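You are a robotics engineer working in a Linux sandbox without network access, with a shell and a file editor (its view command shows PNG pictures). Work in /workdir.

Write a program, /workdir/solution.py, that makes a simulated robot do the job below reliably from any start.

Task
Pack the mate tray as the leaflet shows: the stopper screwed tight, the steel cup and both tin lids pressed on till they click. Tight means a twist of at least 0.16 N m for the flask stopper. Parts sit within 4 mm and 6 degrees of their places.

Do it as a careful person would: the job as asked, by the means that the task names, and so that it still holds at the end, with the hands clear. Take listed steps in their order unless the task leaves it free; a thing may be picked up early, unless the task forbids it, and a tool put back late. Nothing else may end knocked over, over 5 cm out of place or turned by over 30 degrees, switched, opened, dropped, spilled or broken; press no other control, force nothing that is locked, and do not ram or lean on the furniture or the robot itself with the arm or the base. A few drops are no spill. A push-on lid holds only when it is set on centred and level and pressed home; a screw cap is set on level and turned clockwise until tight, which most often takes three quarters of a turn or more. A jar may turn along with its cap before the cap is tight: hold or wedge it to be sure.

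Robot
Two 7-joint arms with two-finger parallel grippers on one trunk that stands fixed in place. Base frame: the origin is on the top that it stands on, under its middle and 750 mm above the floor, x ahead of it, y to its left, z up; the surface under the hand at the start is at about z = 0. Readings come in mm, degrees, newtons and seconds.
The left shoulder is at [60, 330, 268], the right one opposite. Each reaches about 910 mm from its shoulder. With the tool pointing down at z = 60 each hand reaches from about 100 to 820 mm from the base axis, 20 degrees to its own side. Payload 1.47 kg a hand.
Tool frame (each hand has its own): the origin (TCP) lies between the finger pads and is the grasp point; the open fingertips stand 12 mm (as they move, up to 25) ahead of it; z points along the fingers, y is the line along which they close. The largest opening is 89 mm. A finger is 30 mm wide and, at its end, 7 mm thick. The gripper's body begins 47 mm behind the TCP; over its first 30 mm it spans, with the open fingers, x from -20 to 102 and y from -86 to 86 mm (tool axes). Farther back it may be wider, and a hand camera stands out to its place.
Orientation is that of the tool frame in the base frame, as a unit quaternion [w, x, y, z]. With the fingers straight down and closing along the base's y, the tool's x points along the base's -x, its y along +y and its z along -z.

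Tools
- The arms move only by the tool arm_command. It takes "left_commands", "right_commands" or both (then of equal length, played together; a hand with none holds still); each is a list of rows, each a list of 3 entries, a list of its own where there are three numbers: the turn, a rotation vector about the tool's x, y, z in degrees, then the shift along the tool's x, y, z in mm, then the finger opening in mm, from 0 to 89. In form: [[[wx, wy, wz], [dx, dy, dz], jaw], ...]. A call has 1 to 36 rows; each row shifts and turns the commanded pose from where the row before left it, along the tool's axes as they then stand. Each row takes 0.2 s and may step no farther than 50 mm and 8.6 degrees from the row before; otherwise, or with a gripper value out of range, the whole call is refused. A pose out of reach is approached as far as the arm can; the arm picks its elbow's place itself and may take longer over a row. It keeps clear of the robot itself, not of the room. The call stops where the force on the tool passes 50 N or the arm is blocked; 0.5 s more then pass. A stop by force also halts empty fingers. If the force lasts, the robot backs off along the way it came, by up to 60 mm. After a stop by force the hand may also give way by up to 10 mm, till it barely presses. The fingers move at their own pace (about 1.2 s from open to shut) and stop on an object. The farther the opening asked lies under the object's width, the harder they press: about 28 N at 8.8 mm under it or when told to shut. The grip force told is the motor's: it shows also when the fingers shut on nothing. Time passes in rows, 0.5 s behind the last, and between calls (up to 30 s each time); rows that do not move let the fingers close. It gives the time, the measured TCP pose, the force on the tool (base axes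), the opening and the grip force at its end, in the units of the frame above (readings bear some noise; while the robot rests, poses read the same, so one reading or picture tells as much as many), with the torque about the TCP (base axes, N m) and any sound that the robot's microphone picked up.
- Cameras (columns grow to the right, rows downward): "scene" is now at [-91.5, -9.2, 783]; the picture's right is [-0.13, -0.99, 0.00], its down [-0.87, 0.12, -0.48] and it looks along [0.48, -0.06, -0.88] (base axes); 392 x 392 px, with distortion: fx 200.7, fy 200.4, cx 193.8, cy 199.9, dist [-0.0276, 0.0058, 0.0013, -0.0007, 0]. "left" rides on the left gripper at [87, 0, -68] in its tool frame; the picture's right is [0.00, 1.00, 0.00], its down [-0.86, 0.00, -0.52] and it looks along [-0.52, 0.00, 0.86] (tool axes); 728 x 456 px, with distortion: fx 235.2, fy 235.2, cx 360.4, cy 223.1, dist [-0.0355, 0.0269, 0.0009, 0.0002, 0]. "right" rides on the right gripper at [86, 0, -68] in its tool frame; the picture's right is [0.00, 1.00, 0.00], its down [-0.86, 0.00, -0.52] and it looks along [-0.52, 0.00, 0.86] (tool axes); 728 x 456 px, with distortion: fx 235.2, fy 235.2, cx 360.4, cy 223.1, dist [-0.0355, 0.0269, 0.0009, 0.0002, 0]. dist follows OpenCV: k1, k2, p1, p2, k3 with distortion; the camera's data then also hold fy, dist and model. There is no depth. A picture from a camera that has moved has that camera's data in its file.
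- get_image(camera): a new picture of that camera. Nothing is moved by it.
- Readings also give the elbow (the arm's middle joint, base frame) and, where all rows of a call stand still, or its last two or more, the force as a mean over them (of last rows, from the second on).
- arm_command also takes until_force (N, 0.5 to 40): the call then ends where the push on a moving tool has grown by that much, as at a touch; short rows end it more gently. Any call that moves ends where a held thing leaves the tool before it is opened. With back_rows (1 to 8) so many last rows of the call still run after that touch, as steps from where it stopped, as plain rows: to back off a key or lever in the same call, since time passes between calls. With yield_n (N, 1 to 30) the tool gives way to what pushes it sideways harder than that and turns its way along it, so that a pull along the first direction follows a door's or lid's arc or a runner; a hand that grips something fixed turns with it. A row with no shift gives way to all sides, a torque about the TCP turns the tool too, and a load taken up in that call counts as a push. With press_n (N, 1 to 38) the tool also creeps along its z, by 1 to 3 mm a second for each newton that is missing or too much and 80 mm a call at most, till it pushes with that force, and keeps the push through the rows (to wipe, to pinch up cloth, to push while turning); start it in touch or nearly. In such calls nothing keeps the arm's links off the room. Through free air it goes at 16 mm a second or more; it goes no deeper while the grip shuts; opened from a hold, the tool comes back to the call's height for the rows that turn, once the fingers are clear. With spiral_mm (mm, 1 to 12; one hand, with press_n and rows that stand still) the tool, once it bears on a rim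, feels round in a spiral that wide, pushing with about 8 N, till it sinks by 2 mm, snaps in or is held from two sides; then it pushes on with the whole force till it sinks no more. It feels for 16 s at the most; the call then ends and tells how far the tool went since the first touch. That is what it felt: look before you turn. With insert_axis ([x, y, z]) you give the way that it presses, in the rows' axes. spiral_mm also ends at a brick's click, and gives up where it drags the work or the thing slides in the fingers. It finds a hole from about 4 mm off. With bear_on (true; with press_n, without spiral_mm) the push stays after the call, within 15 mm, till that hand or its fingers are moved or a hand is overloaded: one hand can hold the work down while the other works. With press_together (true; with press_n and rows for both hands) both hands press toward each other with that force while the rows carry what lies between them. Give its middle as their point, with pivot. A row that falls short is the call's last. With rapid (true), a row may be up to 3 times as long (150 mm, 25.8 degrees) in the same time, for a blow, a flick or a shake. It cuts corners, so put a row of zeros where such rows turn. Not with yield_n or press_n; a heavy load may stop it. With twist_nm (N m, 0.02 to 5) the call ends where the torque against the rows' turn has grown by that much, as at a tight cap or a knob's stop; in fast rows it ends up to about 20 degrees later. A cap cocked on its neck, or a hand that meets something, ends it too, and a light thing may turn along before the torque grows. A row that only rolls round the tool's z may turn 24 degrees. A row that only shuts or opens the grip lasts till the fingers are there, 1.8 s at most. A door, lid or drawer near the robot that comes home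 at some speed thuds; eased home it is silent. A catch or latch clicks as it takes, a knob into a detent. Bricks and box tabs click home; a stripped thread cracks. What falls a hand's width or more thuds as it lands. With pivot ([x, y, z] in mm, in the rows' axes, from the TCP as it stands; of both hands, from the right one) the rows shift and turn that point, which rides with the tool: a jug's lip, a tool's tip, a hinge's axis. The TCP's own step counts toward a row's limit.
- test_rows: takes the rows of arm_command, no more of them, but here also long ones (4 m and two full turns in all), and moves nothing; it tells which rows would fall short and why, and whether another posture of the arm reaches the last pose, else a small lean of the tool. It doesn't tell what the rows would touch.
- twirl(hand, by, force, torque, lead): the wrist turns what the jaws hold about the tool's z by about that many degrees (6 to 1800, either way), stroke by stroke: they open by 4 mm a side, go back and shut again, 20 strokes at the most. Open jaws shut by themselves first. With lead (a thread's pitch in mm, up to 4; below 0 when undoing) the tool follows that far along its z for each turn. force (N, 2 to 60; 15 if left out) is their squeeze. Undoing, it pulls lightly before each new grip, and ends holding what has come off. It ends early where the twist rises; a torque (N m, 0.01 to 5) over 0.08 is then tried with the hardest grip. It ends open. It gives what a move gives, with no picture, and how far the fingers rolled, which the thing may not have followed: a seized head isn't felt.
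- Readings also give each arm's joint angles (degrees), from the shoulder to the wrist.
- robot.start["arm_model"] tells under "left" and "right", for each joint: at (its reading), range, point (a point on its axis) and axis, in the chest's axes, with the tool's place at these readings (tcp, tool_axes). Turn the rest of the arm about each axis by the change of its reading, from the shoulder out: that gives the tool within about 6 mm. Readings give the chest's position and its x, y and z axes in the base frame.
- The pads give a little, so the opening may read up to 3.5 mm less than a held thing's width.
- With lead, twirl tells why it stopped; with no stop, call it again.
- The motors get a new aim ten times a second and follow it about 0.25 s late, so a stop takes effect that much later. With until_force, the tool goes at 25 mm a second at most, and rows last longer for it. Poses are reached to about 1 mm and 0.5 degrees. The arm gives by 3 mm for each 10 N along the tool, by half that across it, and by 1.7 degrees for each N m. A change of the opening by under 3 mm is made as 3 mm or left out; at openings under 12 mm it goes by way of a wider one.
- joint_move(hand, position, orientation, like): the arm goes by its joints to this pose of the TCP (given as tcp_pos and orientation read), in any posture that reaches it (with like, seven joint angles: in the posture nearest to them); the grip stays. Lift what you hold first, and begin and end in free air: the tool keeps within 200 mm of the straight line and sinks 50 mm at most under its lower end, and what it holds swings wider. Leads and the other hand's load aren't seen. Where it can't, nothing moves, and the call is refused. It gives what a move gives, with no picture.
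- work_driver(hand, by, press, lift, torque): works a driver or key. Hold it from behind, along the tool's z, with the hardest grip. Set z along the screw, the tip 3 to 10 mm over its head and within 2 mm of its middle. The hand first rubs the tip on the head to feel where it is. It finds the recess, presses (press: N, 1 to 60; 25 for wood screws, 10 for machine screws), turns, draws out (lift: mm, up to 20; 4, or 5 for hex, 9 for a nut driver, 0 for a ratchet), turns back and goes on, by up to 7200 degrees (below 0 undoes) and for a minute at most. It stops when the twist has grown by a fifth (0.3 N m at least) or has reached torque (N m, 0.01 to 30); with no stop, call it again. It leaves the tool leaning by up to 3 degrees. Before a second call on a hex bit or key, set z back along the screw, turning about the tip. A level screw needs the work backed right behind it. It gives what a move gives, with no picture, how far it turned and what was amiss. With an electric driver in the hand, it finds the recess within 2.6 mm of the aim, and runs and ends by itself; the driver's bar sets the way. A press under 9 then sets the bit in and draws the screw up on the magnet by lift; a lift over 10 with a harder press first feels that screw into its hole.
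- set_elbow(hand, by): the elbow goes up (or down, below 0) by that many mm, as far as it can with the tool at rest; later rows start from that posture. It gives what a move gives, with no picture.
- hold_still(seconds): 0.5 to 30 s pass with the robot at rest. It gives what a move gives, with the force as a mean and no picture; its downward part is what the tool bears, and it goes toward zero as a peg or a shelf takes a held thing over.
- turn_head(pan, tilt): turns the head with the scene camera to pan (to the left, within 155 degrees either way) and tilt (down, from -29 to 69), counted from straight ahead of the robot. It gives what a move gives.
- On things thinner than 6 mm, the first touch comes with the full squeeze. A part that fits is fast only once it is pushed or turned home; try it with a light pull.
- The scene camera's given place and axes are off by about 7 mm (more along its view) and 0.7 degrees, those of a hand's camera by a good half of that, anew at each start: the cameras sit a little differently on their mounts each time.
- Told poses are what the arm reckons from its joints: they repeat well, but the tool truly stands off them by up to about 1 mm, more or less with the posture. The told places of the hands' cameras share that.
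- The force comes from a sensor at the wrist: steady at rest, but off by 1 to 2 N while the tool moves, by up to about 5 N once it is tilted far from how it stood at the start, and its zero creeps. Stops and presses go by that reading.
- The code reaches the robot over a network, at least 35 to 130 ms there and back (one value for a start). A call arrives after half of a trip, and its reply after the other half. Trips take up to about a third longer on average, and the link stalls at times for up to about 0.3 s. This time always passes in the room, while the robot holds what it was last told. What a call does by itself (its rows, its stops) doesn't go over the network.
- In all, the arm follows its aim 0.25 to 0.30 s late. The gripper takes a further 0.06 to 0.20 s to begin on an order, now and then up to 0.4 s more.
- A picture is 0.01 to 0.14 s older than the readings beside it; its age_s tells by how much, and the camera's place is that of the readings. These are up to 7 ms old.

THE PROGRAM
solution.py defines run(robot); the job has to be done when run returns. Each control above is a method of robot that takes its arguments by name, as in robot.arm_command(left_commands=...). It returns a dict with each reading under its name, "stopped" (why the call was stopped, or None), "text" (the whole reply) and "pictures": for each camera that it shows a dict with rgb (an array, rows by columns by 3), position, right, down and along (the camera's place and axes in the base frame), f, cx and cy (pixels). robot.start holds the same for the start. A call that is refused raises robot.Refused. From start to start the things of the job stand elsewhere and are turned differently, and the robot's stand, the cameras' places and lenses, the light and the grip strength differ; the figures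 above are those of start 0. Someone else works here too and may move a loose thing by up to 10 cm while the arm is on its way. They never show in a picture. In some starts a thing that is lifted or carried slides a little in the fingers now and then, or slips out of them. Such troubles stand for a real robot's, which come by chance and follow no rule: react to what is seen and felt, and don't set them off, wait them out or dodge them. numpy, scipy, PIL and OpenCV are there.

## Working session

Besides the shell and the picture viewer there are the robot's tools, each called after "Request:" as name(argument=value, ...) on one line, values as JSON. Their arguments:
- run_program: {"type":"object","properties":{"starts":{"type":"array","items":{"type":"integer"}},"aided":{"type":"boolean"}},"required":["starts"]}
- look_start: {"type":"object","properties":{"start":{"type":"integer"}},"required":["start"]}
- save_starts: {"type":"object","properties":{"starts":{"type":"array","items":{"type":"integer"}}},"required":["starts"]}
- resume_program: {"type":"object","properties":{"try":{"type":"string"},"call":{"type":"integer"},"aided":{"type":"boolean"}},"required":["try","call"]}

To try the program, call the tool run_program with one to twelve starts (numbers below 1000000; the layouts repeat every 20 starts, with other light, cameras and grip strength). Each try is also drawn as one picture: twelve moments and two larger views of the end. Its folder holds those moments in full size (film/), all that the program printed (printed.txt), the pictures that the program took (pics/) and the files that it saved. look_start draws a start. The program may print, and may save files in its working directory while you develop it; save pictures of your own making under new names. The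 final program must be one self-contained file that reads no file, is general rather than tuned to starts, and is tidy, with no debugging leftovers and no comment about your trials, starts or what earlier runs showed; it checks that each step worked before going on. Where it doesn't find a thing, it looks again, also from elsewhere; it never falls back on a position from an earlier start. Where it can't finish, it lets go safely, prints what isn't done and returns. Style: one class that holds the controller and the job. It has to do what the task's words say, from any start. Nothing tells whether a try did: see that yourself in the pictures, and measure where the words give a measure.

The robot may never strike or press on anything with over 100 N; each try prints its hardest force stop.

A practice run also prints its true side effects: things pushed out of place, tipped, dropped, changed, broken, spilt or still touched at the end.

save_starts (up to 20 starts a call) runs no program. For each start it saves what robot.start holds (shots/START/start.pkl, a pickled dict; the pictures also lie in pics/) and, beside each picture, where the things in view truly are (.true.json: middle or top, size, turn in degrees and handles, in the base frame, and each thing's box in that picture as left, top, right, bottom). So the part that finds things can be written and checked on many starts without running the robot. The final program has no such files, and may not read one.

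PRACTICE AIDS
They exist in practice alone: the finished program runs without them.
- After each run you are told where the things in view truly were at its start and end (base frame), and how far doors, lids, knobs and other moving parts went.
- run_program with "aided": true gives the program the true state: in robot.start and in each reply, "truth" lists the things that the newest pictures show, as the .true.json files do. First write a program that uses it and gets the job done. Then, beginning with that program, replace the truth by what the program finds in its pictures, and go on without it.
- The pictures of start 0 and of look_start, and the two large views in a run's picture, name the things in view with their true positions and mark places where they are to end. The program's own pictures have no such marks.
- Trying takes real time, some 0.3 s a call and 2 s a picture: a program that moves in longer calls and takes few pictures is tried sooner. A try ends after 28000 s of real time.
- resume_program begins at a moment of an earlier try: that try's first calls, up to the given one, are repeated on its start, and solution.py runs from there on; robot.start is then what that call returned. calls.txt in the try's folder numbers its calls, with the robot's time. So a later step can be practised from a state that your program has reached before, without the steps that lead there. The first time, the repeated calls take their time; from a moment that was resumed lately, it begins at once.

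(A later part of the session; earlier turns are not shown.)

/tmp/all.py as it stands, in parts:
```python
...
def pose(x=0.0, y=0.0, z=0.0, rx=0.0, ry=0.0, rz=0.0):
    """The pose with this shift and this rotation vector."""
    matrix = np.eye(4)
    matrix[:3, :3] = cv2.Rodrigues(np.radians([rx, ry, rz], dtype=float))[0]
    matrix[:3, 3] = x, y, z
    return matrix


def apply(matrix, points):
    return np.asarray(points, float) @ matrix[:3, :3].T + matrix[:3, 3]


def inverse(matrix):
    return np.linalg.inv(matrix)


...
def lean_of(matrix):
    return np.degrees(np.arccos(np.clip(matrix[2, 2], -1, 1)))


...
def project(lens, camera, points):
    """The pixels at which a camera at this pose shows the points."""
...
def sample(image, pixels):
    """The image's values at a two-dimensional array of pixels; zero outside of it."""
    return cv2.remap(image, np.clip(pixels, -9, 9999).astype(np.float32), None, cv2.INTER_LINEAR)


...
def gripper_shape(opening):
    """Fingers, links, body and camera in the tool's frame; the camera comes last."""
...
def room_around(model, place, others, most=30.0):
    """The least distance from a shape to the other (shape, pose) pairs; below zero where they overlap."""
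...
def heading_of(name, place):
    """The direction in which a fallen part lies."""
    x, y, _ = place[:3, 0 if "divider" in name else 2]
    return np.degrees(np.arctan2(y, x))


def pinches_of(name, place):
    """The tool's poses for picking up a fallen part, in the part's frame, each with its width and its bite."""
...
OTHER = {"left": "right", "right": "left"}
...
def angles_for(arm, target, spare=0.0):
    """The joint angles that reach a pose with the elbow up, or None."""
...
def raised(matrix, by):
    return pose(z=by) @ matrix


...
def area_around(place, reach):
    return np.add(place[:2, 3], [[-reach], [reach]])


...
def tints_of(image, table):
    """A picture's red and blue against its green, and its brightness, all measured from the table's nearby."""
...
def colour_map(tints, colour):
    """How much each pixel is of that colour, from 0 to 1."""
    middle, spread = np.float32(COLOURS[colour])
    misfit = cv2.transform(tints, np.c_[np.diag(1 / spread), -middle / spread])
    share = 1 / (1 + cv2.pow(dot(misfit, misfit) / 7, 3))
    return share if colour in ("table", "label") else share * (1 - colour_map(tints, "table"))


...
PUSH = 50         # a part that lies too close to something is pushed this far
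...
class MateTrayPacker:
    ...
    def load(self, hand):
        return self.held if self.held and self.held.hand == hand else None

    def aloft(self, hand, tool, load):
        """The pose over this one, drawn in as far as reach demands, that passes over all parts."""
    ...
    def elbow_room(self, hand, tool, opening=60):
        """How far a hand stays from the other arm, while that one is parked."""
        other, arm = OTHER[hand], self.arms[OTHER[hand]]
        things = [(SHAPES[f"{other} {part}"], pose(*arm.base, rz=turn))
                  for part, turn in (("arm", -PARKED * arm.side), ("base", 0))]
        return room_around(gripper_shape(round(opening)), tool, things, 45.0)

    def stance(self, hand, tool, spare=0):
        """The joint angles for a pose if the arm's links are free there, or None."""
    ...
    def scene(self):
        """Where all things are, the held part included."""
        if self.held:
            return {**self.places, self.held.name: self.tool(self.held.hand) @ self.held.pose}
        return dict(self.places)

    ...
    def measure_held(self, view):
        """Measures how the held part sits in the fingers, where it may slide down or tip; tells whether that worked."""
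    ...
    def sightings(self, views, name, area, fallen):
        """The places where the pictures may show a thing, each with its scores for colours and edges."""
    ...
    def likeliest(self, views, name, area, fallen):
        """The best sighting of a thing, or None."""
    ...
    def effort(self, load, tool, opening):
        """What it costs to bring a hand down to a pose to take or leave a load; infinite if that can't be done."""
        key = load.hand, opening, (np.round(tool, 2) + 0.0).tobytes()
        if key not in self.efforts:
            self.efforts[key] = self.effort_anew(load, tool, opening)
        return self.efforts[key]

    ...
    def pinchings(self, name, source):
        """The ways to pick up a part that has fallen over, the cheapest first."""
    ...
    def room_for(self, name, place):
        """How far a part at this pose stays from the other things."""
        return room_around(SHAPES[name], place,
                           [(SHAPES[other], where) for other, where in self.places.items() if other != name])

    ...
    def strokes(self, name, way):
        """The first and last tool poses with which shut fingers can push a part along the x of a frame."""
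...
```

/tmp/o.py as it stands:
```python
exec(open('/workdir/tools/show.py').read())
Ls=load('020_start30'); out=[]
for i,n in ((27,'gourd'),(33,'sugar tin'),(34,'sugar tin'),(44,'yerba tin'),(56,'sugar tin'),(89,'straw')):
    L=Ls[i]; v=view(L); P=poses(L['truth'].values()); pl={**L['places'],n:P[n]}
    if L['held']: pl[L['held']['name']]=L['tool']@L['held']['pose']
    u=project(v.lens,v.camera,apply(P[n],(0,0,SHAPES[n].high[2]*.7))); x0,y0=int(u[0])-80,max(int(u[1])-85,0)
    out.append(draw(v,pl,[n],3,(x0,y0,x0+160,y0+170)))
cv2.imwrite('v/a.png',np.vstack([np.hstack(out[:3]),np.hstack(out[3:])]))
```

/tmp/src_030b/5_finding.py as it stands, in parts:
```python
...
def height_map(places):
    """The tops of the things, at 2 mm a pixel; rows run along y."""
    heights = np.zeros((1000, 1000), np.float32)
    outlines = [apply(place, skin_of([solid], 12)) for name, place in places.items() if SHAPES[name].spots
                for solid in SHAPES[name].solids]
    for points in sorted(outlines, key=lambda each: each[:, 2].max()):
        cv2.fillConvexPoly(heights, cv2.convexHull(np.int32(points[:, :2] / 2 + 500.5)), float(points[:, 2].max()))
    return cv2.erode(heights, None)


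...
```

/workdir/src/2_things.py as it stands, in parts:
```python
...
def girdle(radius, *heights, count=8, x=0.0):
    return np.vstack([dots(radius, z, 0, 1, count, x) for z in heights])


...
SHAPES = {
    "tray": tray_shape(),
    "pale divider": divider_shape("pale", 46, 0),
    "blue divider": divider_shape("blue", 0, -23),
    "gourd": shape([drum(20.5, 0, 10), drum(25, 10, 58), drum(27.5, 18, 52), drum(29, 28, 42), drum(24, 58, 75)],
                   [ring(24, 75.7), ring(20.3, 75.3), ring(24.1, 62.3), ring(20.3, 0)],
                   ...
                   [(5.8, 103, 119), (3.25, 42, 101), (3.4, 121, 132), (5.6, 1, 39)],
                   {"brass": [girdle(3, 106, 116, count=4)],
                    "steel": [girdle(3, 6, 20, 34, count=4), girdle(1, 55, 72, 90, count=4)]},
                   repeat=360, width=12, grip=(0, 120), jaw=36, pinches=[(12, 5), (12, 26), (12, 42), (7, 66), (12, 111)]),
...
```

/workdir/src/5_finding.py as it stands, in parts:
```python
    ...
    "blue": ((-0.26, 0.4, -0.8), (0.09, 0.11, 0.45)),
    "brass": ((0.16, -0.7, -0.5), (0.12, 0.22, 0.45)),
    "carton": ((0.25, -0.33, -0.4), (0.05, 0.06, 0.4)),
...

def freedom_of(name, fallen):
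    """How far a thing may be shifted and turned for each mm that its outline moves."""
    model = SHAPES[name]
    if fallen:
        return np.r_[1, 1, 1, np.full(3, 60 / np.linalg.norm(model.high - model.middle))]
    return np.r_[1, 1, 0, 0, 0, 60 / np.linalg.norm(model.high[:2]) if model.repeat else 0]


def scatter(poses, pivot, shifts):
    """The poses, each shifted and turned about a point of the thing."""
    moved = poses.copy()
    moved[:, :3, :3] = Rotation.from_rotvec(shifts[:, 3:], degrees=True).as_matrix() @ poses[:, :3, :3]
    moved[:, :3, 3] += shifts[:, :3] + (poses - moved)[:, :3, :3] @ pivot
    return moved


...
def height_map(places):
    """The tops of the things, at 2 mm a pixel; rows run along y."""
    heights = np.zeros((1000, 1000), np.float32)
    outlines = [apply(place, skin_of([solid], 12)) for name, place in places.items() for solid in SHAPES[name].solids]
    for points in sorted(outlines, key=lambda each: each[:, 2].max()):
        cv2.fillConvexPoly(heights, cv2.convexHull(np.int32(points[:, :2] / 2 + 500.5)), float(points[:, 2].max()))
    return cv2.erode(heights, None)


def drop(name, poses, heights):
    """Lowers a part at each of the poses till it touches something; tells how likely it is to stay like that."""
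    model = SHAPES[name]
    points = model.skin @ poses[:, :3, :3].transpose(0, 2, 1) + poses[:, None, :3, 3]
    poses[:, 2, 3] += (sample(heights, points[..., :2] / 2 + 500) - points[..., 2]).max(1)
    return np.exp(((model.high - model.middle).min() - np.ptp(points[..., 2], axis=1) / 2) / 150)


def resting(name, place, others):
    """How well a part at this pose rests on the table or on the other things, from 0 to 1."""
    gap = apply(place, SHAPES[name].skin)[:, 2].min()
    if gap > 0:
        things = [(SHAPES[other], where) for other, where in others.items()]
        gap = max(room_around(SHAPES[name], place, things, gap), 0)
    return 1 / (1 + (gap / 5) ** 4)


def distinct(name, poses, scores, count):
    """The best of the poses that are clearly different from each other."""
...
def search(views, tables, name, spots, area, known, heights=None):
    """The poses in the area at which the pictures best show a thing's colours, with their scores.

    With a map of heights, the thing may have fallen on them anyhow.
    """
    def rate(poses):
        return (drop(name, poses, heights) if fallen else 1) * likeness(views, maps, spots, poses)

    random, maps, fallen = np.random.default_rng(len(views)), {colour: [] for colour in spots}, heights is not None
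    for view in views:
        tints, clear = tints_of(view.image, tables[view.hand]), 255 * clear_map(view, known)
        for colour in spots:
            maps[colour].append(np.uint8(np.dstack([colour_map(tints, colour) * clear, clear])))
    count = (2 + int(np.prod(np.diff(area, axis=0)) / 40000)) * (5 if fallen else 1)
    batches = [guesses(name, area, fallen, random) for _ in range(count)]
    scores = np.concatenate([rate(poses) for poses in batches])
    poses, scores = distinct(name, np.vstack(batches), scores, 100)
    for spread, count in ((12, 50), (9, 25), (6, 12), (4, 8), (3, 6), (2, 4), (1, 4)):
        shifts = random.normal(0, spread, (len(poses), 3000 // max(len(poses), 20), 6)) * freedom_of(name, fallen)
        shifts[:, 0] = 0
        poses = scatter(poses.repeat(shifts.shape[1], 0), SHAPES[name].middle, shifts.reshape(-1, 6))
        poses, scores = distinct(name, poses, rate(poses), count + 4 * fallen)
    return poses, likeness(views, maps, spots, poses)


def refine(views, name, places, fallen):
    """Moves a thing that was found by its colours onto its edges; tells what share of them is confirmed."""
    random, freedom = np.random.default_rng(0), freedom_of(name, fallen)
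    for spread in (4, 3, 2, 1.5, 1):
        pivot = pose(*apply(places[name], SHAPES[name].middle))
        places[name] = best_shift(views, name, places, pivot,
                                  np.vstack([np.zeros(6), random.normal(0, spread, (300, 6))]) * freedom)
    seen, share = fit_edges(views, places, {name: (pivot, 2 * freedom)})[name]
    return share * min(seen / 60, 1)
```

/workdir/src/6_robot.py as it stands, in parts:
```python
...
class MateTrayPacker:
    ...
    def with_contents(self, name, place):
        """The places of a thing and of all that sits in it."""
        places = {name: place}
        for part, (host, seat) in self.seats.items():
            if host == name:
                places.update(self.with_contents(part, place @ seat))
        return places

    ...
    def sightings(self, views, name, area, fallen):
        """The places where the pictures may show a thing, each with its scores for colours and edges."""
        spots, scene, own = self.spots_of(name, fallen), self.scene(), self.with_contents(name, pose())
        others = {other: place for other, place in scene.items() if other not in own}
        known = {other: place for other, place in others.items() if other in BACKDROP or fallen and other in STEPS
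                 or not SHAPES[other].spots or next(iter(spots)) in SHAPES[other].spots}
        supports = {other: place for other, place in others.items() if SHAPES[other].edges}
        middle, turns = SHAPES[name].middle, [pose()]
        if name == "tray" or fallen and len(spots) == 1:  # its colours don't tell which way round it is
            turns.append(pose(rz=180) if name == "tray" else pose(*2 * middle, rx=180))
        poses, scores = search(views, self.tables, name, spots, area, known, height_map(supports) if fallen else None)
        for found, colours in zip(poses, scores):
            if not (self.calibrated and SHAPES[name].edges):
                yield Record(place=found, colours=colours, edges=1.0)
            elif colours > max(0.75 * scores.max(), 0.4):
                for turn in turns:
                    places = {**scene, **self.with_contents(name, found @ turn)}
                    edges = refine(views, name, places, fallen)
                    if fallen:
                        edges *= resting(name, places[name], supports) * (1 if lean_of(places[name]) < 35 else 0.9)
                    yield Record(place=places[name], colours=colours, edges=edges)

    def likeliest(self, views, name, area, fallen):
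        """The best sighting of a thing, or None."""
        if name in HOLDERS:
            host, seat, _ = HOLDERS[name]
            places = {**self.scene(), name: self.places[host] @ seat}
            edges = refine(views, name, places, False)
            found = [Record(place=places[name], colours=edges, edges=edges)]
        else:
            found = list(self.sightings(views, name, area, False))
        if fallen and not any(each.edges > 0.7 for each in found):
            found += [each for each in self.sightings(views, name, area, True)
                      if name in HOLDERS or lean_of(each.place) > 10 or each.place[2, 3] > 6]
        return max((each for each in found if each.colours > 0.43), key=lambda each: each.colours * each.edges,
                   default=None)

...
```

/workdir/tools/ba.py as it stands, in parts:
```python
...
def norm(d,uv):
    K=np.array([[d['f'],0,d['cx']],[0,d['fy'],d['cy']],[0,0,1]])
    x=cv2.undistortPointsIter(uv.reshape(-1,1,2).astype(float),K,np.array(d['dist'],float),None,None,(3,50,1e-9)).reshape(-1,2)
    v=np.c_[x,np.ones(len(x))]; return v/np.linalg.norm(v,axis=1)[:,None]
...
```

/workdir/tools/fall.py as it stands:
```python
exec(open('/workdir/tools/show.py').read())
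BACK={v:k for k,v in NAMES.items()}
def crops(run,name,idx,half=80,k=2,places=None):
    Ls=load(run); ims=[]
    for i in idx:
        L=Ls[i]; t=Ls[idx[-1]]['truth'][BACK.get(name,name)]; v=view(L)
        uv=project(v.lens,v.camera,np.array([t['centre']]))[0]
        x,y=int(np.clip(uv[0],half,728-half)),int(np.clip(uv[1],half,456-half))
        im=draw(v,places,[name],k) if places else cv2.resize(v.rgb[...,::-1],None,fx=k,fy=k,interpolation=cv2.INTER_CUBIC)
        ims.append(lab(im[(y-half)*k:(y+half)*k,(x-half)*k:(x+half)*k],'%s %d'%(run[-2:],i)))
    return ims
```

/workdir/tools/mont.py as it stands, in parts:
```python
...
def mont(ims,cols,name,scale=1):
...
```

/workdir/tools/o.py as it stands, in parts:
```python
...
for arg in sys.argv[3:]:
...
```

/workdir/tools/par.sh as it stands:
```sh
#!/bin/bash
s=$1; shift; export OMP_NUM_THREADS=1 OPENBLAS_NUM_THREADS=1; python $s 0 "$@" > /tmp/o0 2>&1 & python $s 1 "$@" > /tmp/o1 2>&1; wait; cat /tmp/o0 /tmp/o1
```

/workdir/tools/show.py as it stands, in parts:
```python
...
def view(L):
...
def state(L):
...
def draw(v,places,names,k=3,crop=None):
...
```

View /workdir/v/c.png

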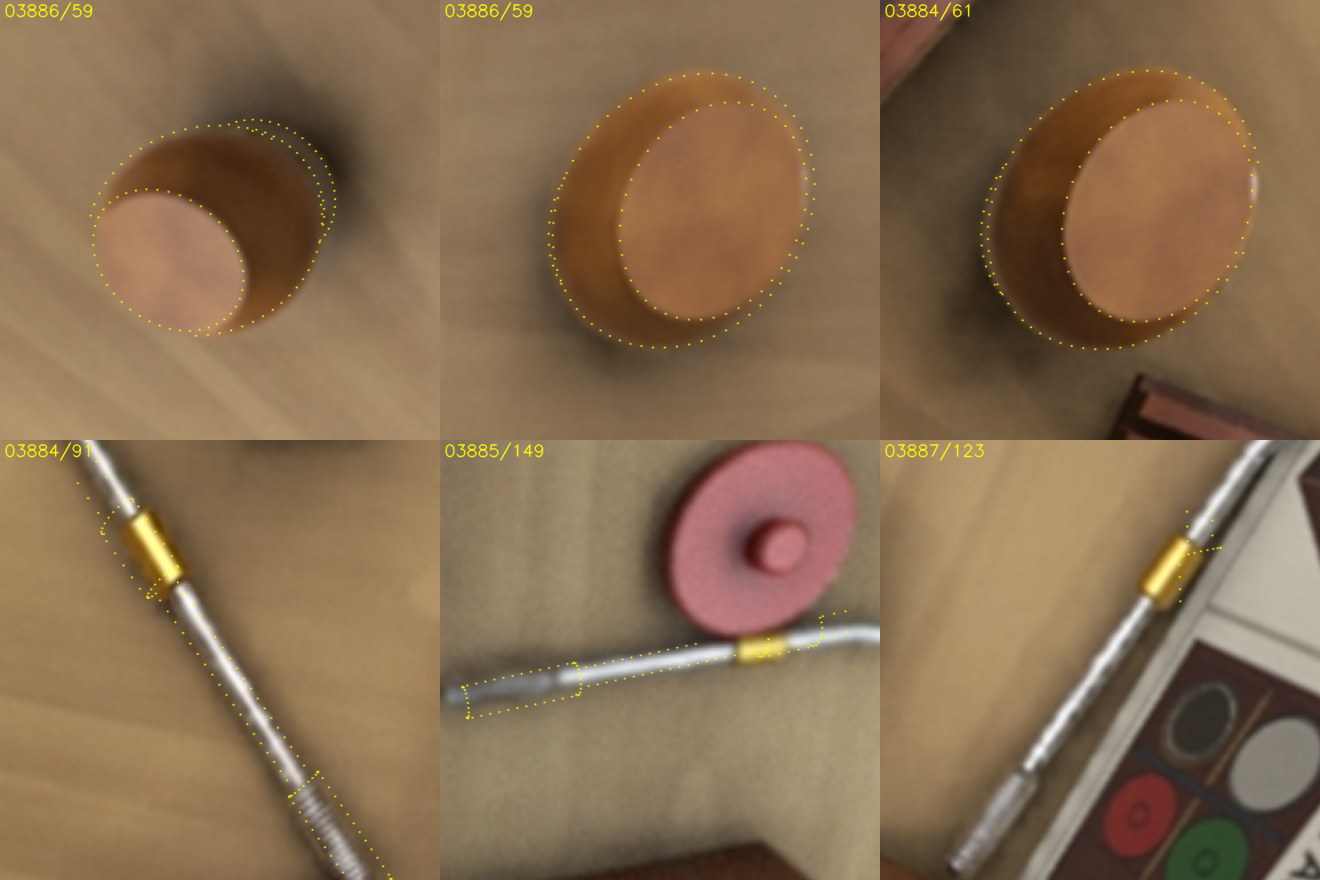

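```bash
cd /workdir && python - <<'EOF'
p='src/5_finding.py'; s=open(p).read()
s=s.replace('''for name, place in places.items() for solid in SHAPES[name].solids]''','''for name, place in places.items() if SHAPES[name].spots
                for solid in SHAPES[name].solids]''')
a=s.index('def freedom_of'); b=s.index('def scatter')
s=s[:a]+'''def freedom_of(name, level):
    """How far a thing may be shifted and turned for each mm that its outline moves."""
    return np.r_[1, 1, 1, np.full(3, 60 / np.linalg.norm(SHAPES[name].high - SHAPES[name].middle))] * (
        (1, 1, 0, 0, 0, 1) if level else 1)


'''+s[b:]
s=s.replace('''* freedom_of(name, fallen)
        shifts[:, 0] = 0''','''* freedom
        shifts[:, 0] = 0''')
s=s.replace('''    poses, scores = distinct(name, np.vstack(batches), scores, 100)
''','''    poses, scores = distinct(name, np.vstack(batches), scores, 100)
    freedom = freedom_of(name, None if fallen else pose())
''')
a=s.index('def freedom_of'); b=s.index('def scatter')
s=s[:a]+'''def freedom_of(name, level):
    """How far a thing may be shifted and turned for each mm that its outline moves.

    One that is known to rest in a level pose can only slide and spin.
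    """
    model = SHAPES[name]
    if level is None:
        return np.r_[1, 1, 1, np.full(3, 60 / np.linalg.norm(model.high - model.middle))]
    reach = np.linalg.norm(level[:2, :3] * (model.high - model.middle))
    return np.r_[1, 1, 0, 0, 0, 60 / reach if model.repeat or abs(level[2, 2]) < 0.5 else 0]


'''+s[b:]
s=s.replace('''def resting(name''','''def levelled(name, place, heights):
    """The nearest pose in which a part lies level on a side or an end."""
    up, middle = place[2, :3], apply(place, SHAPES[name].middle)
    side = up * ((1, 1, 0) if "divider" not in name and abs(up[2]) < 0.7 else np.abs(up) == np.abs(up).max())
    turn = Rotation.align_vectors([(0, 0, 1)], [place[:3, :3] @ side])[0].as_rotvec(degrees=True)
    poses = (pose(*middle, *turn) @ pose(*-middle) @ place)[None]
    drop(name, poses, heights)
    return poses[0]


def resting(name''')
s=s.replace('''def refine(views, name, places, fallen):''','''def refine(views, name, places, level):''')
s=s.replace('''np.random.default_rng(0), freedom_of(name, fallen)''','''np.random.default_rng(0), freedom_of(name, places[name] if level else None)''')
open(p,'w').write(s)
p='src/6_robot.py'; s=open(p).read()
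a=s.index('        poses, scores = search(views'); b=s.index('    def likeliest')
s=s[:a]+'''        heights = height_map(others) if fallen else None
        poses, scores = search(views, self.tables, name, spots, area, known, heights)
        for found, colours in zip(poses, scores):
            if not (self.calibrated and SHAPES[name].edges):
                yield Record(place=found, colours=colours, edges=1.0)
            elif colours > max(0.75 * scores.max(), 0.4):
                for turn, level in product(turns, {True, not fallen}):
                    place = levelled(name, found @ turn, heights) if fallen and level else found @ turn
                    places = {**scene, **self.with_contents(name, place)}
                    edges = refine(views, name, places, level)
                    if fallen:
                        edges *= resting(name, places[name], supports) * (1 if level else 0.9)
                        edges *= 1 if lean_of(places[name]) < 35 else 0.9
                    yield Record(place=places[name], colours=colours, edges=edges)

'''+s[b:]
s=s.replace("edges = refine(views, name, places, False)","edges = refine(views, name, places, True)")
open(p,'w').write(s)
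p='src/2_things.py'; s=open(p).read()
s=s.replace('''{"brass": [girdle(3, 106, 116, count=4)],
                    "steel": [girdle(3, 6, 20, 34, count=4), girdle(1, 55, 72, 90, count=4)]}''','''{"brass": [girdle(3, 104, 111, 118, count=4)],
                    "steel": [girdle(3, 4, 20, 36, count=4), girdle(1, 48, 65, 82, 99, 123, 135, count=4)]}''')
open(p,'w').write(s)
EOF
bash tools/par.sh tools/t_fall.py 0 | cut -c1-160
```

```text
ok  02962/48y yerba tin z44 tilt 0 5s | true: c0.64 e0.39 d1 t0 | false: c0.60 e0.20 d6 t1
ok  02964/31b blue divider z29 tilt 0 0s | true: - | false: -
ok  02970/51b blue divider z29 tilt 1 0s | true: - | false: -
ok  03080/22p pale divider z26 tilt 68 4s | true: c0.70 e0.75 d1 t2 | false: c0.71 e0.57 d1 t45
ok  03080/65s sugar tin z44 tilt 0 4s | true: c0.63 e0.56 d1 t0 | false: c0.50 e0.29 d29 t0
ok  03081/22p pale divider z46 tilt 90 4s | true: c0.77 e0.76 d1 t0 | false: c0.66 e0.49 d9 t0
ok  03081/76s sugar tin z29 tilt 90 4s | true: c0.79 e0.59 d1 t0 | false: c0.64 e0.20 d10 t0
ok  03082/22p pale divider z11 tilt 114 5s | true: c0.80 e0.74 d2 t0 | false: c0.80 e0.57 d2 t48
ok  03082/218b brush z7 tilt 90 2s | true: c0.76 e0.59 d1 t0 | false: c0.69 e0.44 d6 t8
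NONE 03083/160s sugar tin z29 tilt 90 4s | true: - | false: c0.56 e0.24 d29 t9
ok  03083/192b brush z64 tilt 0 1s | true: c0.69 e0.82 d1 t0 | false: -
ok  03884/43b blue divider z2 tilt 90 4s | true: c0.65 e0.78 d0 t0 | false: c0.56 e0.46 d5 t3
ok  03884/76b brush z7 tilt 90 2s | true: c0.84 e0.48 d1 t0 | false: c0.74 e0.41 d9 t10
ok  03885/22p pale divider z5 tilt 98 4s | true: c0.71 e0.76 d1 t0 | false: c0.71 e0.60 d1 t16
ok  03885/52b blue divider z11 tilt 97 4s | true: c0.74 e0.66 d1 t1 | false: c0.71 e0.50 d1 t16
ok  03885/134b brush z7 tilt 90 2s | true: c0.74 e0.51 d1 t0 | false: c0.66 e0.34 d7 t2
ok  03886/21p pale divider z2 tilt 90 4s | true: c0.74 e0.86 d1 t0 | false: c0.65 e0.55 d6 t2
ok  03886/59g gourd z38 tilt 180 3s | true: c0.62 e0.49 d1 t0 | false: c0.41 e0.28 d295 t180
ok  03886/171b brush z6 tilt 90 1s | true: c0.79 e0.54 d2 t0 | false: c0.63 e0.43 d8 t5
ok  03887/22p pale divider z16 tilt 103 4s | true: c0.64 e0.72 d1 t0 | false: c0.64 e0.57 d1 t26
ok  03887/51b blue divider z11 tilt 113 4s | true: c0.78 e0.67 d2 t0 | false: c0.77 e0.45 d10 t24
ok  03887/69b blue divider z56 tilt 24 4s | true: c0.52 e0.73 d1 t1 | false: c0.52 e0.60 d2 t132
ok  03887/108b brush z7 tilt 90 1s | true: c0.84 e0.53 d2 t0 | false: c0.71 e0.41 d8 t0
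22 of 23
ok  02962/73y yerba tin z44 tilt 0 5s | true: c0.62 e0.57 d2 t0 | false: c0.58 e0.19 d7 t12
ok  02968/43s sugar tin z44 tilt 0 5s | true: c0.59 e0.61 d2 t0 | false: c0.52 e0.22 d23 t90
ok  02970/140s straw z7 tilt 90 1s | true: c0.71 e0.43 d3 t0 | false: -
ok  03080/65f flask z29 tilt 90 3s | true: c0.75 e0.58 d2 t0 | false: c0.66 e0.41 d10 t0
ok  03080/77b brush z104 tilt 0 1s | true: c0.70 e0.80 d1 t0 | false: -
ok  03081/70s sugar tin z44 tilt 0 5s | true: c0.54 e0.58 d1 t0 | false: c0.51 e0.33 d17 t30
ok  03081/101s sugar tin z44 tilt 0 5s | true: c0.60 e0.59 d1 t0 | false: c0.57 e0.39 d9 t14
ok  03082/160s sugar tin z29 tilt 90 4s | true: c0.80 e0.56 d1 t0 | false: c0.63 e0.19 d20 t0
ok  03083/22p pale divider z19 tilt 90 5s | true: c0.71 e0.87 d1 t0 | false: c0.67 e0.57 d3 t17
ok  03083/177s sugar tin z29 tilt 90 5s | true: c0.80 e0.65 d1 t0 | false: c0.62 e0.13 d20 t0
ok  03884/22p pale divider z15 tilt 96 5s | true: c0.66 e0.74 d0 t1 | false: c0.66 e0.58 d0 t11
ok  03884/61g gourd z38 tilt 180 3s | true: c0.56 e0.57 d1 t0 | false: c0.56 e0.27 d3 t13
ok  03884/91s straw z7 tilt 90 2s | true: c0.74 e0.45 d4 t1 | false: c0.74 e0.27 d5 t0
ok  03885/46b blue divider z16 tilt 101 3s | true: c0.66 e0.59 d0 t0 | false: c0.66 e0.50 d0 t22
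ok  03885/73g gourd z29 tilt 84 3s | true: c0.65 e0.52 d1 t1 | false: c0.60 e0.22 d9 t6
BAD 03885/149s straw z6 tilt 90 1s | true: c0.48 e0.38 d4 t1 | false: c0.61 e0.35 d10 t0
ok  03886/43b blue divider z23 tilt 0 4s | true: c0.59 e0.76 d1 t0 | false: c0.59 e0.67 d1 t180
ok  03886/161b brush z7 tilt 90 2s | true: c0.76 e0.52 d1 t0 | false: c0.67 e0.26 d24 t0
ok  03886/186s straw z7 tilt 90 1s | true: c0.62 e0.33 d2 t0 | false: c0.52 e0.26 d44 t0
ok  03887/28p pale divider z5 tilt 93 4s | true: c0.66 e0.76 d1 t1 | false: c0.66 e0.55 d5 t3
ok  03887/57b blue divider z2 tilt 90 4s | true: c0.82 e0.69 d1 t0 | false: c0.82 e0.52 d5 t0
ok  03887/90g gourd z29 tilt 90 3s | true: c0.71 e0.59 d2 t0 | false: c0.73 e0.24 d9 t0
ok  03887/123s straw z7 tilt 90 2s | true: c0.75 e0.40 d2 t0 | false: c0.59 e0.24 d15 t10
22 of 23
```

```bash
cd /workdir && python tools/o.py 100 440 03884/91:01 03885/149:01 03886/186:0 03887/123:2
```

```text
(no output)
```

View /workdir/v/c.png

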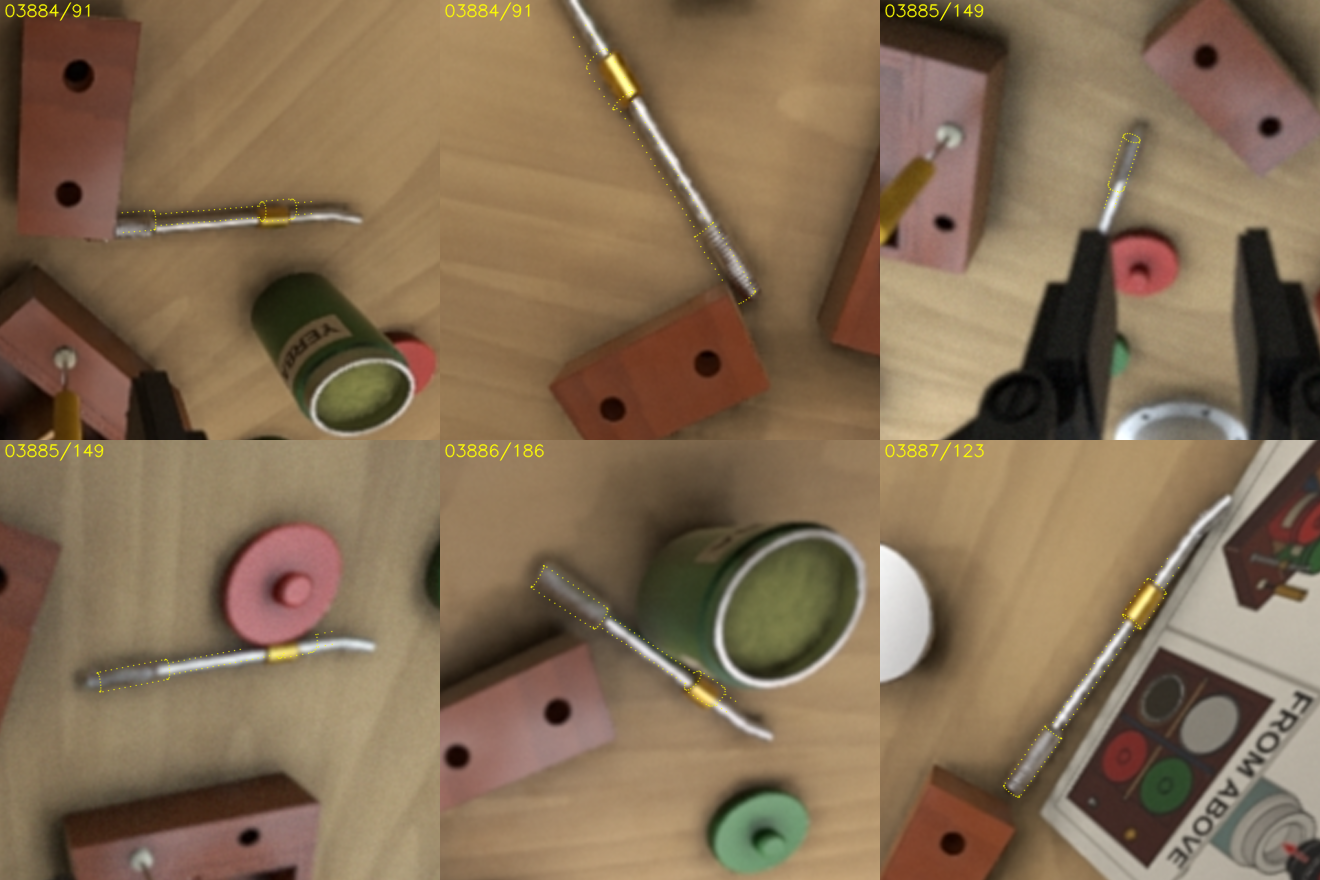

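```bash
cd /workdir && cat > /tmp/t.py <<'EOF'
exec(open('/workdir/tools/fall.py').read())
D=pickle.load(open('runs/fall.pkl','rb'))
for k,d in D.items():
    if d['name']!='straw': continue
    m=state(d['looks'][-1]); m.held=None; m.places.pop('straw',None); m.seats.pop('straw',None); V=[view(x) for x in d['looks']]
    P=m.likeliest(V,'straw',area_around(d['looks'][0]['tool'],230),True).place
    out=[]
    for v in V:
        T=tints_of(v.image,m.tables[v.hand]); pts=np.array([(x,y,z) for x in np.arange(-5,5.1,1) for y in np.arange(-5,5.1,1) for z in range(94,128,2)],float)
        t=sample(T,project(v.lens,v.camera,apply(P,pts))[None])[0]; t=t[t[:,1]<np.percentile(t[:,1],25)]
        S=sample(T,project(v.lens,v.camera,apply(P,[(x,y,z) for x in np.arange(-4,4.1,1) for y in np.arange(-4,4.1,1) for z in range(50,92,4)]))[None])[0]; S=S[S[:,1]>np.percentile(S[:,1],75)]
        out.append('%s %.2f | %s %.2f'%(np.round(np.median(t,0),2),colour_map(t[None],'brass').mean(),np.round(np.median(S,0),2),colour_map(S[None],'steel').mean()))
    print(k); print('\n'.join('   '+o for o in out))
EOF
python /tmp/t.py
```

```text
02970/140s
   [ 0.04 -0.07 -0.29] 0.24 | [-0.13  0.25  0.17] 1.00
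   [ 0.14 -0.67 -0.43] 1.00 | [-0.1   0.21  0.05] 0.99
   [ 0.12 -0.63 -0.4 ] 1.00 | [-0.1   0.18  0.02] 0.98
03884/91s
   [ 0.15 -0.67 -0.62] 0.99 | [-0.13  0.24  0.22] 0.99
   [ 0.12 -0.56 -0.45] 0.90 | [-0.17  0.29  0.47] 0.98
   [ 0.07 -0.49 -0.31] 0.82 | [-0.17  0.28  0.45] 0.99
03885/149s
   [-0.1   0.1  -1.39] 0.03 | [-0.13  0.25  0.53] 0.99
   [-0.01 -0.35  0.2 ] 0.58 | [-0.13  0.25  0.48] 0.97
   [ 0.08 -0.41 -0.22] 0.81 | [-0.14  0.26  0.55] 0.99
03886/186s
   [ 0.05 -0.41 -0.32] 0.81 | [-0.17  0.28  0.54] 0.99
   [ 0.05 -0.51 -0.24] 0.86 | [-0.17  0.28  0.39] 1.00
   [-0.01 -0.13 -0.04] 0.30 | [-0.16  0.27  0.34] 1.00
03887/123s
   [ 0.08 -0.56 -0.43] 0.98 | [-0.15  0.27  0.34] 1.00
   [ 0.05 -0.47 -0.15] 0.91 | [-0.15  0.28  0.35] 1.00
   [ 0.06 -0.5  -0.27] 0.91 | [-0.17  0.31  0.55] 0.97
```

```bash
cd /workdir && sed -i 's/"brass": ((0.16, -0.7, -0.5), (0.12, 0.22, 0.45))/"brass": ((0.11, -0.6, -0.35), (0.11, 0.22, 0.5))/' src/5_finding.py && cat > tools/t_why.py <<'EOF'
exec(open('/workdir/tools/fall.py').read())
from collections import Counter
D=pickle.load(open('runs/fall.pkl','rb'))
def why(m,hand,name,t,jaw,load):
    g=gripper_shape(round(jaw))
    if abs(t[2,1])>.14: return 'roll'
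    if apply(t,g.skin)[:,2].min()<0: return 'table'
    for tag,tt in (('',t),('hover ',raised(t,60)),('aloft ',m.aloft(hand,raised(t,60),load))):
        if angles_for(m.arms[hand],tt,3) is None: return tag+'ik'
        if m.stance(hand,tt,6) is None: return tag+'stance'
        r={n:room_around(g,tt,[(SHAPES[n],p)]) for n,p in m.places.items() if n!=name}; n=min(r,key=r.get)
        if r[n]<=2: return tag+n
        if m.elbow_room(hand,tt,jaw)<8: return tag+'other arm'
    return 'ok' if m.effort(load,t,jaw)<np.inf else 'else'
for arg in sys.argv[1:]:
    key=[k for k in D if arg in k][0]; d=D[key]
    name=d['name']; L=d['looks'][-1]; m=state(L); m.held=None; m.places.pop(name,None); m.seats.pop(name,None); V=[view(x) for x in d['looks']]
    b=m.likeliest(V,name,area_around(d['looks'][0]['tool'],230),True); m.places[name]=src=b.place
    print(key,np.round(apply(src,SHAPES[name].middle)),'heading %.0f'%heading_of(name,src),'bases',[np.round(a.base[:2]) for a in m.arms.values()],{n:round(float(room_around(SHAPES[name],src,[(SHAPES[n],p)]))) for n,p in m.places.items() if n!=name and room_around(SHAPES[name],src,[(SHAPES[n],p)])<30})
    for hand in OTHER:
        print('  ',hand,dict(Counter(why(m,hand,name,raised(src@p,2),w+16,Record(name=name,hand=hand,pose=inverse(p))) for p,w,_ in pinches_of(name,src))))
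    for turn in (0,180,90,270):
        way=pose(*apply(src,SHAPES[name].middle)[:2],rz=heading_of(name,src)+turn)
        half,goal=(pose(*way[:3,0]*PUSH*s)@src for s in (.5,1)); S=list(m.strokes(name,way))
        print('   push',np.round(way[:2,0],2),'rooms %.0f %.0f %.0f'%(m.room_for(name,src),m.room_for(name,half),m.room_for(name,goal)),'pinches',len(m.pinchings(name,goal)),[dict(Counter(why(m,h,name,f,0,Record(name=name,hand=h,pose=inverse(f)@src)) for f,l in S)) for h in OTHER])
EOF
python tools/t_why.py 03885/22 03885/52 03887/90 03887/123 | sed 's/array//g'; bash tools/par.sh tools/t_fall.py straw | cut -c1-160
```

```text
03885/22p [ 78. 195.   6.] heading 76 bases [([ 60., 330.]), ([  60., -330.])] {'left base': 5, 'stand': 1}
   left {'ik': 36}
   right {'stance': 18, 'ik': 9, 'left base': 9}
   push [0.25 0.97] rooms 1 -6 -6 pinches 0 [{'ik': 7}, {'stance': 7}]
   push [-0.25 -0.97] rooms 1 1 1 pinches 0 [{}, {}]
   push [-0.97  0.25] rooms 1 -3 -4 pinches 0 [{}, {}]
   push [ 0.97 -0.25] rooms 1 -2 -3 pinches 3 [{}, {}]
03885/52b [ 50. 172.  11.] heading -144 bases [([ 60., 330.]), ([  60., -330.])] {'stand': 1, 'pale divider': 4}
   left {'ik': 36}
   right {'stand': 18, 'stance': 18}
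   push [-0.81 -0.59] rooms 1 5 10 pinches 0 [{'ik': 7}, {'hover other arm': 2, 'ok': 4, 'other arm': 1}]
   push [0.81 0.59] rooms 1 -2 -3 pinches 0 [{'ik': 10}, {'stance': 10}]
   push [ 0.59 -0.81] rooms 1 -2 -2 pinches 3 [{'ik': 12}, {'stance': 12}]
   push [-0.59  0.81] rooms 1 7 1 pinches 0 [{'ik': 12}, {'ok': 8, 'stance': 4}]
03887/90g [ 80. 227.  29.] heading -155 bases [([ 60., 330.]), ([  60., -330.])] {'left base': 14}
   left {'ik': 12}
   right {'left base': 8, 'stance': 4}
   push [-0.91 -0.42] rooms 14 19 28 pinches 0 [{'ik': 2}, {'other arm': 2}]
   push [0.91 0.42] rooms 14 12 14 pinches 0 [{'ik': 2}, {'stance': 2}]
   push [ 0.42 -0.91] rooms 14 30 30 pinches 8 [{}, {}]
   push [-0.42  0.91] rooms 14 -6 -26 pinches 0 [{}, {}]
03887/123s [ 531. -278.    6.] heading 82 bases [([ 60., 330.]), ([  60., -330.])] {'leaflet': 0, 'block': 7}
   left {'ik': 38, 'leaflet': 2}
   right {'leaflet': 38, 'block': 2}
   push [0.14 0.99] rooms 0 -2 -4 pinches 0 [{}, {}]
   push [-0.14 -0.99] rooms 0 -8 -8 pinches 0 [{}, {}]
   push [-0.99  0.14] rooms 0 9 11 pinches 24 [{}, {}]
   push [ 0.99 -0.14] rooms 0 -11 -13 pinches 0 [{}, {}]
0 of 0
ok  02970/140s straw z7 tilt 90 1s | true: c0.74 e0.44 d3 t0 | false: c0.56 e0.12 d20 t0
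BAD 03884/91s straw z7 tilt 90 2s | true: c0.76 e0.31 d2 t0 | false: c0.76 e0.37 d5 t3
BAD 03885/149s straw z6 tilt 90 1s | true: - | false: c0.70 e0.32 d10 t0
ok  03886/186s straw z7 tilt 90 2s | true: c0.68 e0.34 d4 t0 | false: c0.58 e0.26 d44 t0
ok  03887/123s straw z7 tilt 90 2s | true: c0.71 e0.40 d1 t0 | false: c0.67 e0.37 d58 t6
3 of 5
```

```bash
cd /workdir && cat > /tmp/t.py <<'EOF'
exec(open('/workdir/tools/fall.py').read())
D=pickle.load(open('runs/fall.pkl','rb')); old=refine
def refine(views,name,places,level):
    a=places[name]; r=old(views,name,places,level); b=places[name]
    f=lambda P:(np.round((t['centre']-apply(P,SHAPES[name].middle))@np.c_[P[:3,2],np.cross((0,0,1),P[:3,2]),(0,0,1)],1).tolist(),round(heading_of(name,P)),round(lean_of(P)))
    print('   ',level,f(a),'->',f(b),'%.2f'%r); return r
for k,d in D.items():
    if d['name']!='straw': continue
    t=d['truth']; print(k,t['size'] if 'size' in t else '',t['yaw'])
    m=state(d['looks'][-1]); m.held=None; m.places.pop('straw',None); m.seats.pop('straw',None); V=[view(x) for x in d['looks']]
    list(m.sightings(V,'straw',area_around(d['looks'][0]['tool'],230),True))
EOF
python /tmp/t.py | awk '/^0/{n=0} n++<5'
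```

```text
02970/140s [12.0, 14.0, 159.0] -103.0
    False ([3.4, -0.3, 0.9], -12, 90) -> ([2.2, -1.3, 2.3], -14, 92) 0.50
    True ([3.4, -0.3, 1.2], -12, 90) -> ([2.0, -1.1, 1.2], -14, 90) 0.48
    False ([8.1, 1.8, -8.5], -11, 98) -> ([2.5, -1.5, 2.8], -14, 94) 0.52
    True ([6.9, 1.8, 2.6], -11, 90) -> ([2.5, -1.3, 2.6], -14, 90) 0.49
03884/91s [12.0, 14.0, 159.0] 135.0
    False ([2.1, -1.2, 0.5], -133, 89) -> ([1.8, -4.4, 0.5], -134, 87) 0.50
    True ([2.1, -1.2, 1.8], -133, 90) -> ([-1.1, -1.2, 1.8], -131, 90) 0.34
    False ([5.6, -0.6, -9.0], -134, 99) -> ([-0.5, -0.3, 1.1], -136, 109) 0.37
    True ([4.3, -0.6, 2.6], -134, 90) -> ([-4.4, 0.8, 2.6], -131, 90) 0.27
03885/149s [12.0, 14.0, 159.0] 93.0
    False ([0.0, 0.3, 0.0], -178, 91) -> ([-4.1, -3.3, -3.2], -174, 90) 0.39
    True ([0.0, 0.3, 0.7], -178, 90) -> ([-9.4, -2.6, 0.7], -175, 90) 0.36
    False ([4.7, -0.6, -10.2], -179, 99) -> ([-12.7, -3.2, -1.6], -178, 102) 0.34
    True ([3.2, -0.6, 1.3], -179, 90) -> ([-9.7, -2.5, 1.3], -175, 90) 0.38
03886/186s [12.0, 14.0, 159.0] 141.0
    False ([2.1, -2.7, 1.4], -128, 91) -> ([1.3, -2.8, 4.4], -127, 92) 0.34
    True ([2.1, -2.7, 2.6], -128, 90) -> ([0.7, -2.4, 2.6], -128, 90) 0.38
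    False ([61.7, 1.9, 0.5], 51, 91) -> ([50.0, 1.5, 9.6], 51, 88) 0.29
    True ([61.7, 1.9, 1.3], 51, 90) -> ([44.3, -1.5, 1.3], 51, 90) 0.29
03887/123s [12.0, 14.0, 159.0] -8.0
    False ([2.4, 1.0, -1.4], 82, 88) -> ([0.0, 0.9, 2.3], 82, 91) 0.39
    True ([2.5, 1.0, -4.4], 82, 90) -> ([-1.3, 1.2, -4.4], 82, 90) 0.35
    False ([4.3, 0.8, -8.1], 83, 98) -> ([1.8, 12.6, -10.8], 86, 104) 0.49
    True ([3.2, 0.8, 1.3], 83, 90) -> ([0.6, 0.3, 1.3], 82, 90) 0.44
```

```bash
cd /workdir && grep -an "HANDOVER" runs/038_start84/log.txt | tail -1; n=$(grep -an "HANDOVER" runs/038_start84/log.txt | tail -1 | cut -d: -f1); sed -n "$n,+62p" runs/038_start84/log.txt | grep -av "find \|measure [^sb]" | sed 's/Tz [-0-9.]* //; s/stopped in row//' | cut -c1-165 | head -48
```

```text
499:  HANDOVER cost 2.7 [380.0, 58.2, 246.5, 29.2, -43.2, 105.4]
  HANDOVER cost 2.7 [380.0, 58.2, 246.5, 29.2, -43.2, 105.4]
   #536 1115.9 arm_c l 5  [342.4, -123.0, 225.5] F [-0.4, -0.6, -0.6] o 6.8   
   #537 1117.9 joint l   [380.2, 28.2, 306.3] F [0.3, -1.0, -1.0] o 6.8   [27, -23, 1, 138, 51, 54, 90]
   #538 1120.2 arm_c r 1  [-192.7, -690.1, 334.9] F [0.2, 0.3, 0.4] o 35.6   
   #539 1123.2 joint r   [358.1, -612.1, 356.7] F [0.4, 0.2, 0.2] o 35.6   [-52, -19, -3, 119, 22, 76, 44]
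   #540 1126.1 joint r   [380.3, -90.3, 395.9] F [0.5, -0.2, 0.3] o 35.6   [14, -29, 0, 129, 45, 73, 87]
   #541 1130.5 arm_c r 19 {'until_force': 5} [380.2, -27.0, 332.1] F [0.4, -0.3, 0.5] o 35.6   
   #542 1131.9 arm_c r 1  [380.6, -27.0, 332.1] F [2.2, 0.1, 0.4] o 11.9   
   #543 1133.0 arm_c l 1  [379.8, 27.4, 306.1] F [0.4, -1.0, -0.6] o 22.7   
   #544 1134.8 arm_c l 6  [380.3, 91.6, 370.2] F [0.5, -1.0, -0.9] o 22.7   
   #545 1138.0 joint l   [362.2, 610.8, 344.7] F [-0.2, -0.6, 0.0] o 22.7   [-50, -18, -4, 120, 21, 74, 47]
   #546 1140.9 joint l   [-191.3, 690.6, 334.6] F [-0.2, -0.4, 0.0] o 22.7   [-120, -8, -5, 108, 0, 80, 0]
   #547 1144.6 joint r   [293.0, -19.0, 320.7] F [0.2, 0.0, 0.6] o 11.9   [51, -18, 2, 120, 1, 78, -18]
  held straw look 121 moved [0.1, 0.7, 1.5, 0.1, -1.6, -0.0] True vs truth ([-0.2, -1.7, 2.1], -102)
   #550 1152.2 arm_c r 29 {'until_force': 5} [293.6, -18.9, 177.9] F [0.2, 0.0, 0.5] o 11.9   
  held straw look 122 moved [-0.4, -0.1, -8.9, -0.2, 5.5, 0.0] True vs truth ([5.1, 9.9, 10.9], -102)
   #553 1154.3 joint r   [294.2, -16.8, 166.7] F [-0.1, 0.2, 5.7] o 11.9   [50, -8, 4, 135, -1, 56, -17]
   #554 1155.5 arm_c r 33 {'until_force': 3} [293.5, -17.5, 166.8] F [0.3, 0.1, 1.1] o 11.9  3 (right hand): touch  
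   #555 1156.5 arm_c r 2  [293.2, -18.4, 166.8] F [0.2, 0.8, 9.2] o 11.9   
   #556 1157.5 arm_c r 2  [293.3, -18.4, 166.7] F [0.3, 0.1, 0.9] o 11.9   
   #557 1158.7 arm_c r 33 {'until_force': 3} [293.3, -18.3, 166.7] F [-0.1, -0.2, 1.1] o 11.9  3 (right hand): touch  
  short by 46.2 straw False [0.01, 0.03, -0.03]
   #558 1159.5 arm_c r 1  [293.3, -18.4, 168.8] F [0.3, -0.2, 0.3] o 11.9   
  held straw look 123 moved [-1.2, 0.4, -7.5, -0.2, 6.6, -0.0] True vs truth ([1.8, 6.6, 17.2], 'tilt 7/5')
   #561 1161.7 joint r   [296.3, -10.9, 165.3] F [0.8, 3.2, 16.2] o 11.9   [50, -2, 5, 129, -2, 63, -15]
   #562 1163.0 arm_c r 36 {'until_force': 3} [297.0, -10.2, 164.9] F [-0.1, -0.4, 1.0] o 11.6  4 (right hand): touch  
   #563 1164.0 arm_c r 2  [297.2, -9.9, 164.8] F [-0.4, 0.1, 9.2] o 11.6   
   #564 1165.0 arm_c r 2  [297.0, -10.3, 164.8] F [0.0, -0.2, 0.8] o 11.6   
   #565 1166.2 arm_c r 36 {'until_force': 3} [296.9, -10.2, 164.7] F [0.1, -0.2, 0.7] o 11.6  3 (right hand): touch  
  short by 51.9 straw False [0.03, 0.05, -0.03]
   #566 1166.9 arm_c r 1  [297.3, -8.7, 164.5] F [-0.5, 0.2, 7.3] o 11.6   
  held straw look 124 moved [-0.8, 0.2, -3.9, 0.1, 1.5, -0.0] True vs truth ([3.1, 8.1, 20.1], 'tilt 2/12')
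   #569 1169.0 joint r   [297.3, -10.3, 164.4] F [0.4, 3.5, 19.2] o 11.6   [50, -1, 5, 128, -3, 64, -14]
   #570 1170.3 arm_c r 36 {'until_force': 3} [297.6, -10.3, 163.9] F [0.2, 0.1, 0.6] o 11.6  3 (right hand): touch  
   #571 1171.3 arm_c r 2  [297.2, -10.5, 163.8] F [0.5, 1.0, 7.2] o 11.6   
   #572 1172.3 arm_c r 2  [297.3, -10.4, 163.7] F [0.1, 0.0, 0.8] o 11.6   
   #573 1173.5 arm_c r 36 {'until_force': 3} [297.3, -10.1, 163.6] F [0.1, 0.1, 1.0] o 11.6  4 (right hand): touch  
  short by 54.8 straw False [-0.01, 0.05, -0.03]
   #574 1174.3 arm_c r 1  [298.7, -7.5, 163.1] F [-0.6, 1.0, 11.2] o 11.6   
TROUBLE straw the right hand fell short: None
KEEP recover574 call 574
   #575 1175.2 joint r   [298.8, -7.6, 163.0] F [-0.1, -0.2, 0.7] o 11.6   [50, 0, 5, 127, -3, 64, -14]
   #576 1176.0 arm_c r 1  [298.8, -7.5, 163.0] F [0.2, -0.1, 0.5] o 11.6   
   #577 1177.4 arm_c r 4  [298.2, -8.0, 301.1] F [0.1, -0.1, 0.5] o 11.6   
   #578 1178.6 joint r   [293.4, -18.7, 300.0] F [0.3, -0.1, 0.5] o 11.6   [51, -17, 2, 123, 0, 75, 0]
   #579 1179.8 arm_c r 3  [293.3, -18.6, 225.1] F [0.1, 0.0, 0.4] o 11.6   
   #582 1182.2 arm_c r 3  [293.2, -18.5, 299.9] F [0.1, 0.0, 0.4] o 11.6   
   #583 1185.3 joint r   [292.9, -18.6, 300.1] F [0.3, 0.0, 0.4] o 11.6   [50, -18, 2, 123, 1, 75, 119]
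```

```bash
cd /workdir && cat tools/t_held3.py | head -40; cat > /tmp/t.py <<'EOF'
exec(open('/workdir/tools/fall.py').read())
Ls=load('038_start84'); ims=[]
for i in (121,122):
    L=Ls[i]; m=state(L); v=view(L)
    for after in (0,1):
        if after: m.measure_held(v)
        im=draw(v,m.scene(),['straw'],5,(330,130,395,290)); ims.append(lab(im,'%d %d'%(i,after)))
mont(ims,4,'c')
EOF
python /tmp/t.py
```

```text
exec(open('/workdir/tools/show.py').read())
import collections
BACK={v:k for k,v in NAMES.items()}
E=collections.defaultdict(list)
only=sys.argv[1:]
for r in sorted(glob.glob('/workdir/runs/02[79]_*')):
    run=r.split('/')[-1]; Ls=load(run); held=None
    for i,L in enumerate(Ls):
        if not L['held']: held=None; continue
        n=L['held']['name']
        if only and not any(o in n for o in only): continue
        m=state(L); v=view(L); first=held is None
        if first: held=Record(**L['held']); k=0
        m.held=held; k+=1
        ok=m.measure_held(v)
        t=L['truth'][BACK.get(n,n)]; T=L['tool']@held.pose; R=pose(rz=yaw_of(L['tool']@DOWN))[:3,:3]
        mid=SHAPES[n].middle if n!='straw' else np.array([0,-1,79.5])
        e=(apply(T,mid)-t['centre'])@R
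        host=STEPS[n][0]; hp=m.measure([v],host)[0]; th=poses([L['truth'][BACK.get(host,host)]])[host]; et=(hp@STEPS[n][1]-th@STEPS[n][1])[:3,3]@R
        e[:2]-=et[:2]
        if k==2: E[n].append(np.r_[e,lean_of(T)-t['tilt']])
        if k>1 and k<9 and(np.abs(e[:2]).max()>1.6 or abs(e[2])>2.2 or abs(lean_of(T)-t['tilt'])>2.5 or not ok or t['tilt']>3): print(run[-2:],i,k,n,np.round(e,1),'tilt %.0f/%.0f'%(lean_of(T),t['tilt']),ok)
for n in E: e=np.array(E[n]); print('%12s'%n,'med',np.round(np.median(e,0),1),'mad',np.round(1.5*np.median(np.abs(e-np.median(e,0)),0),1))
```

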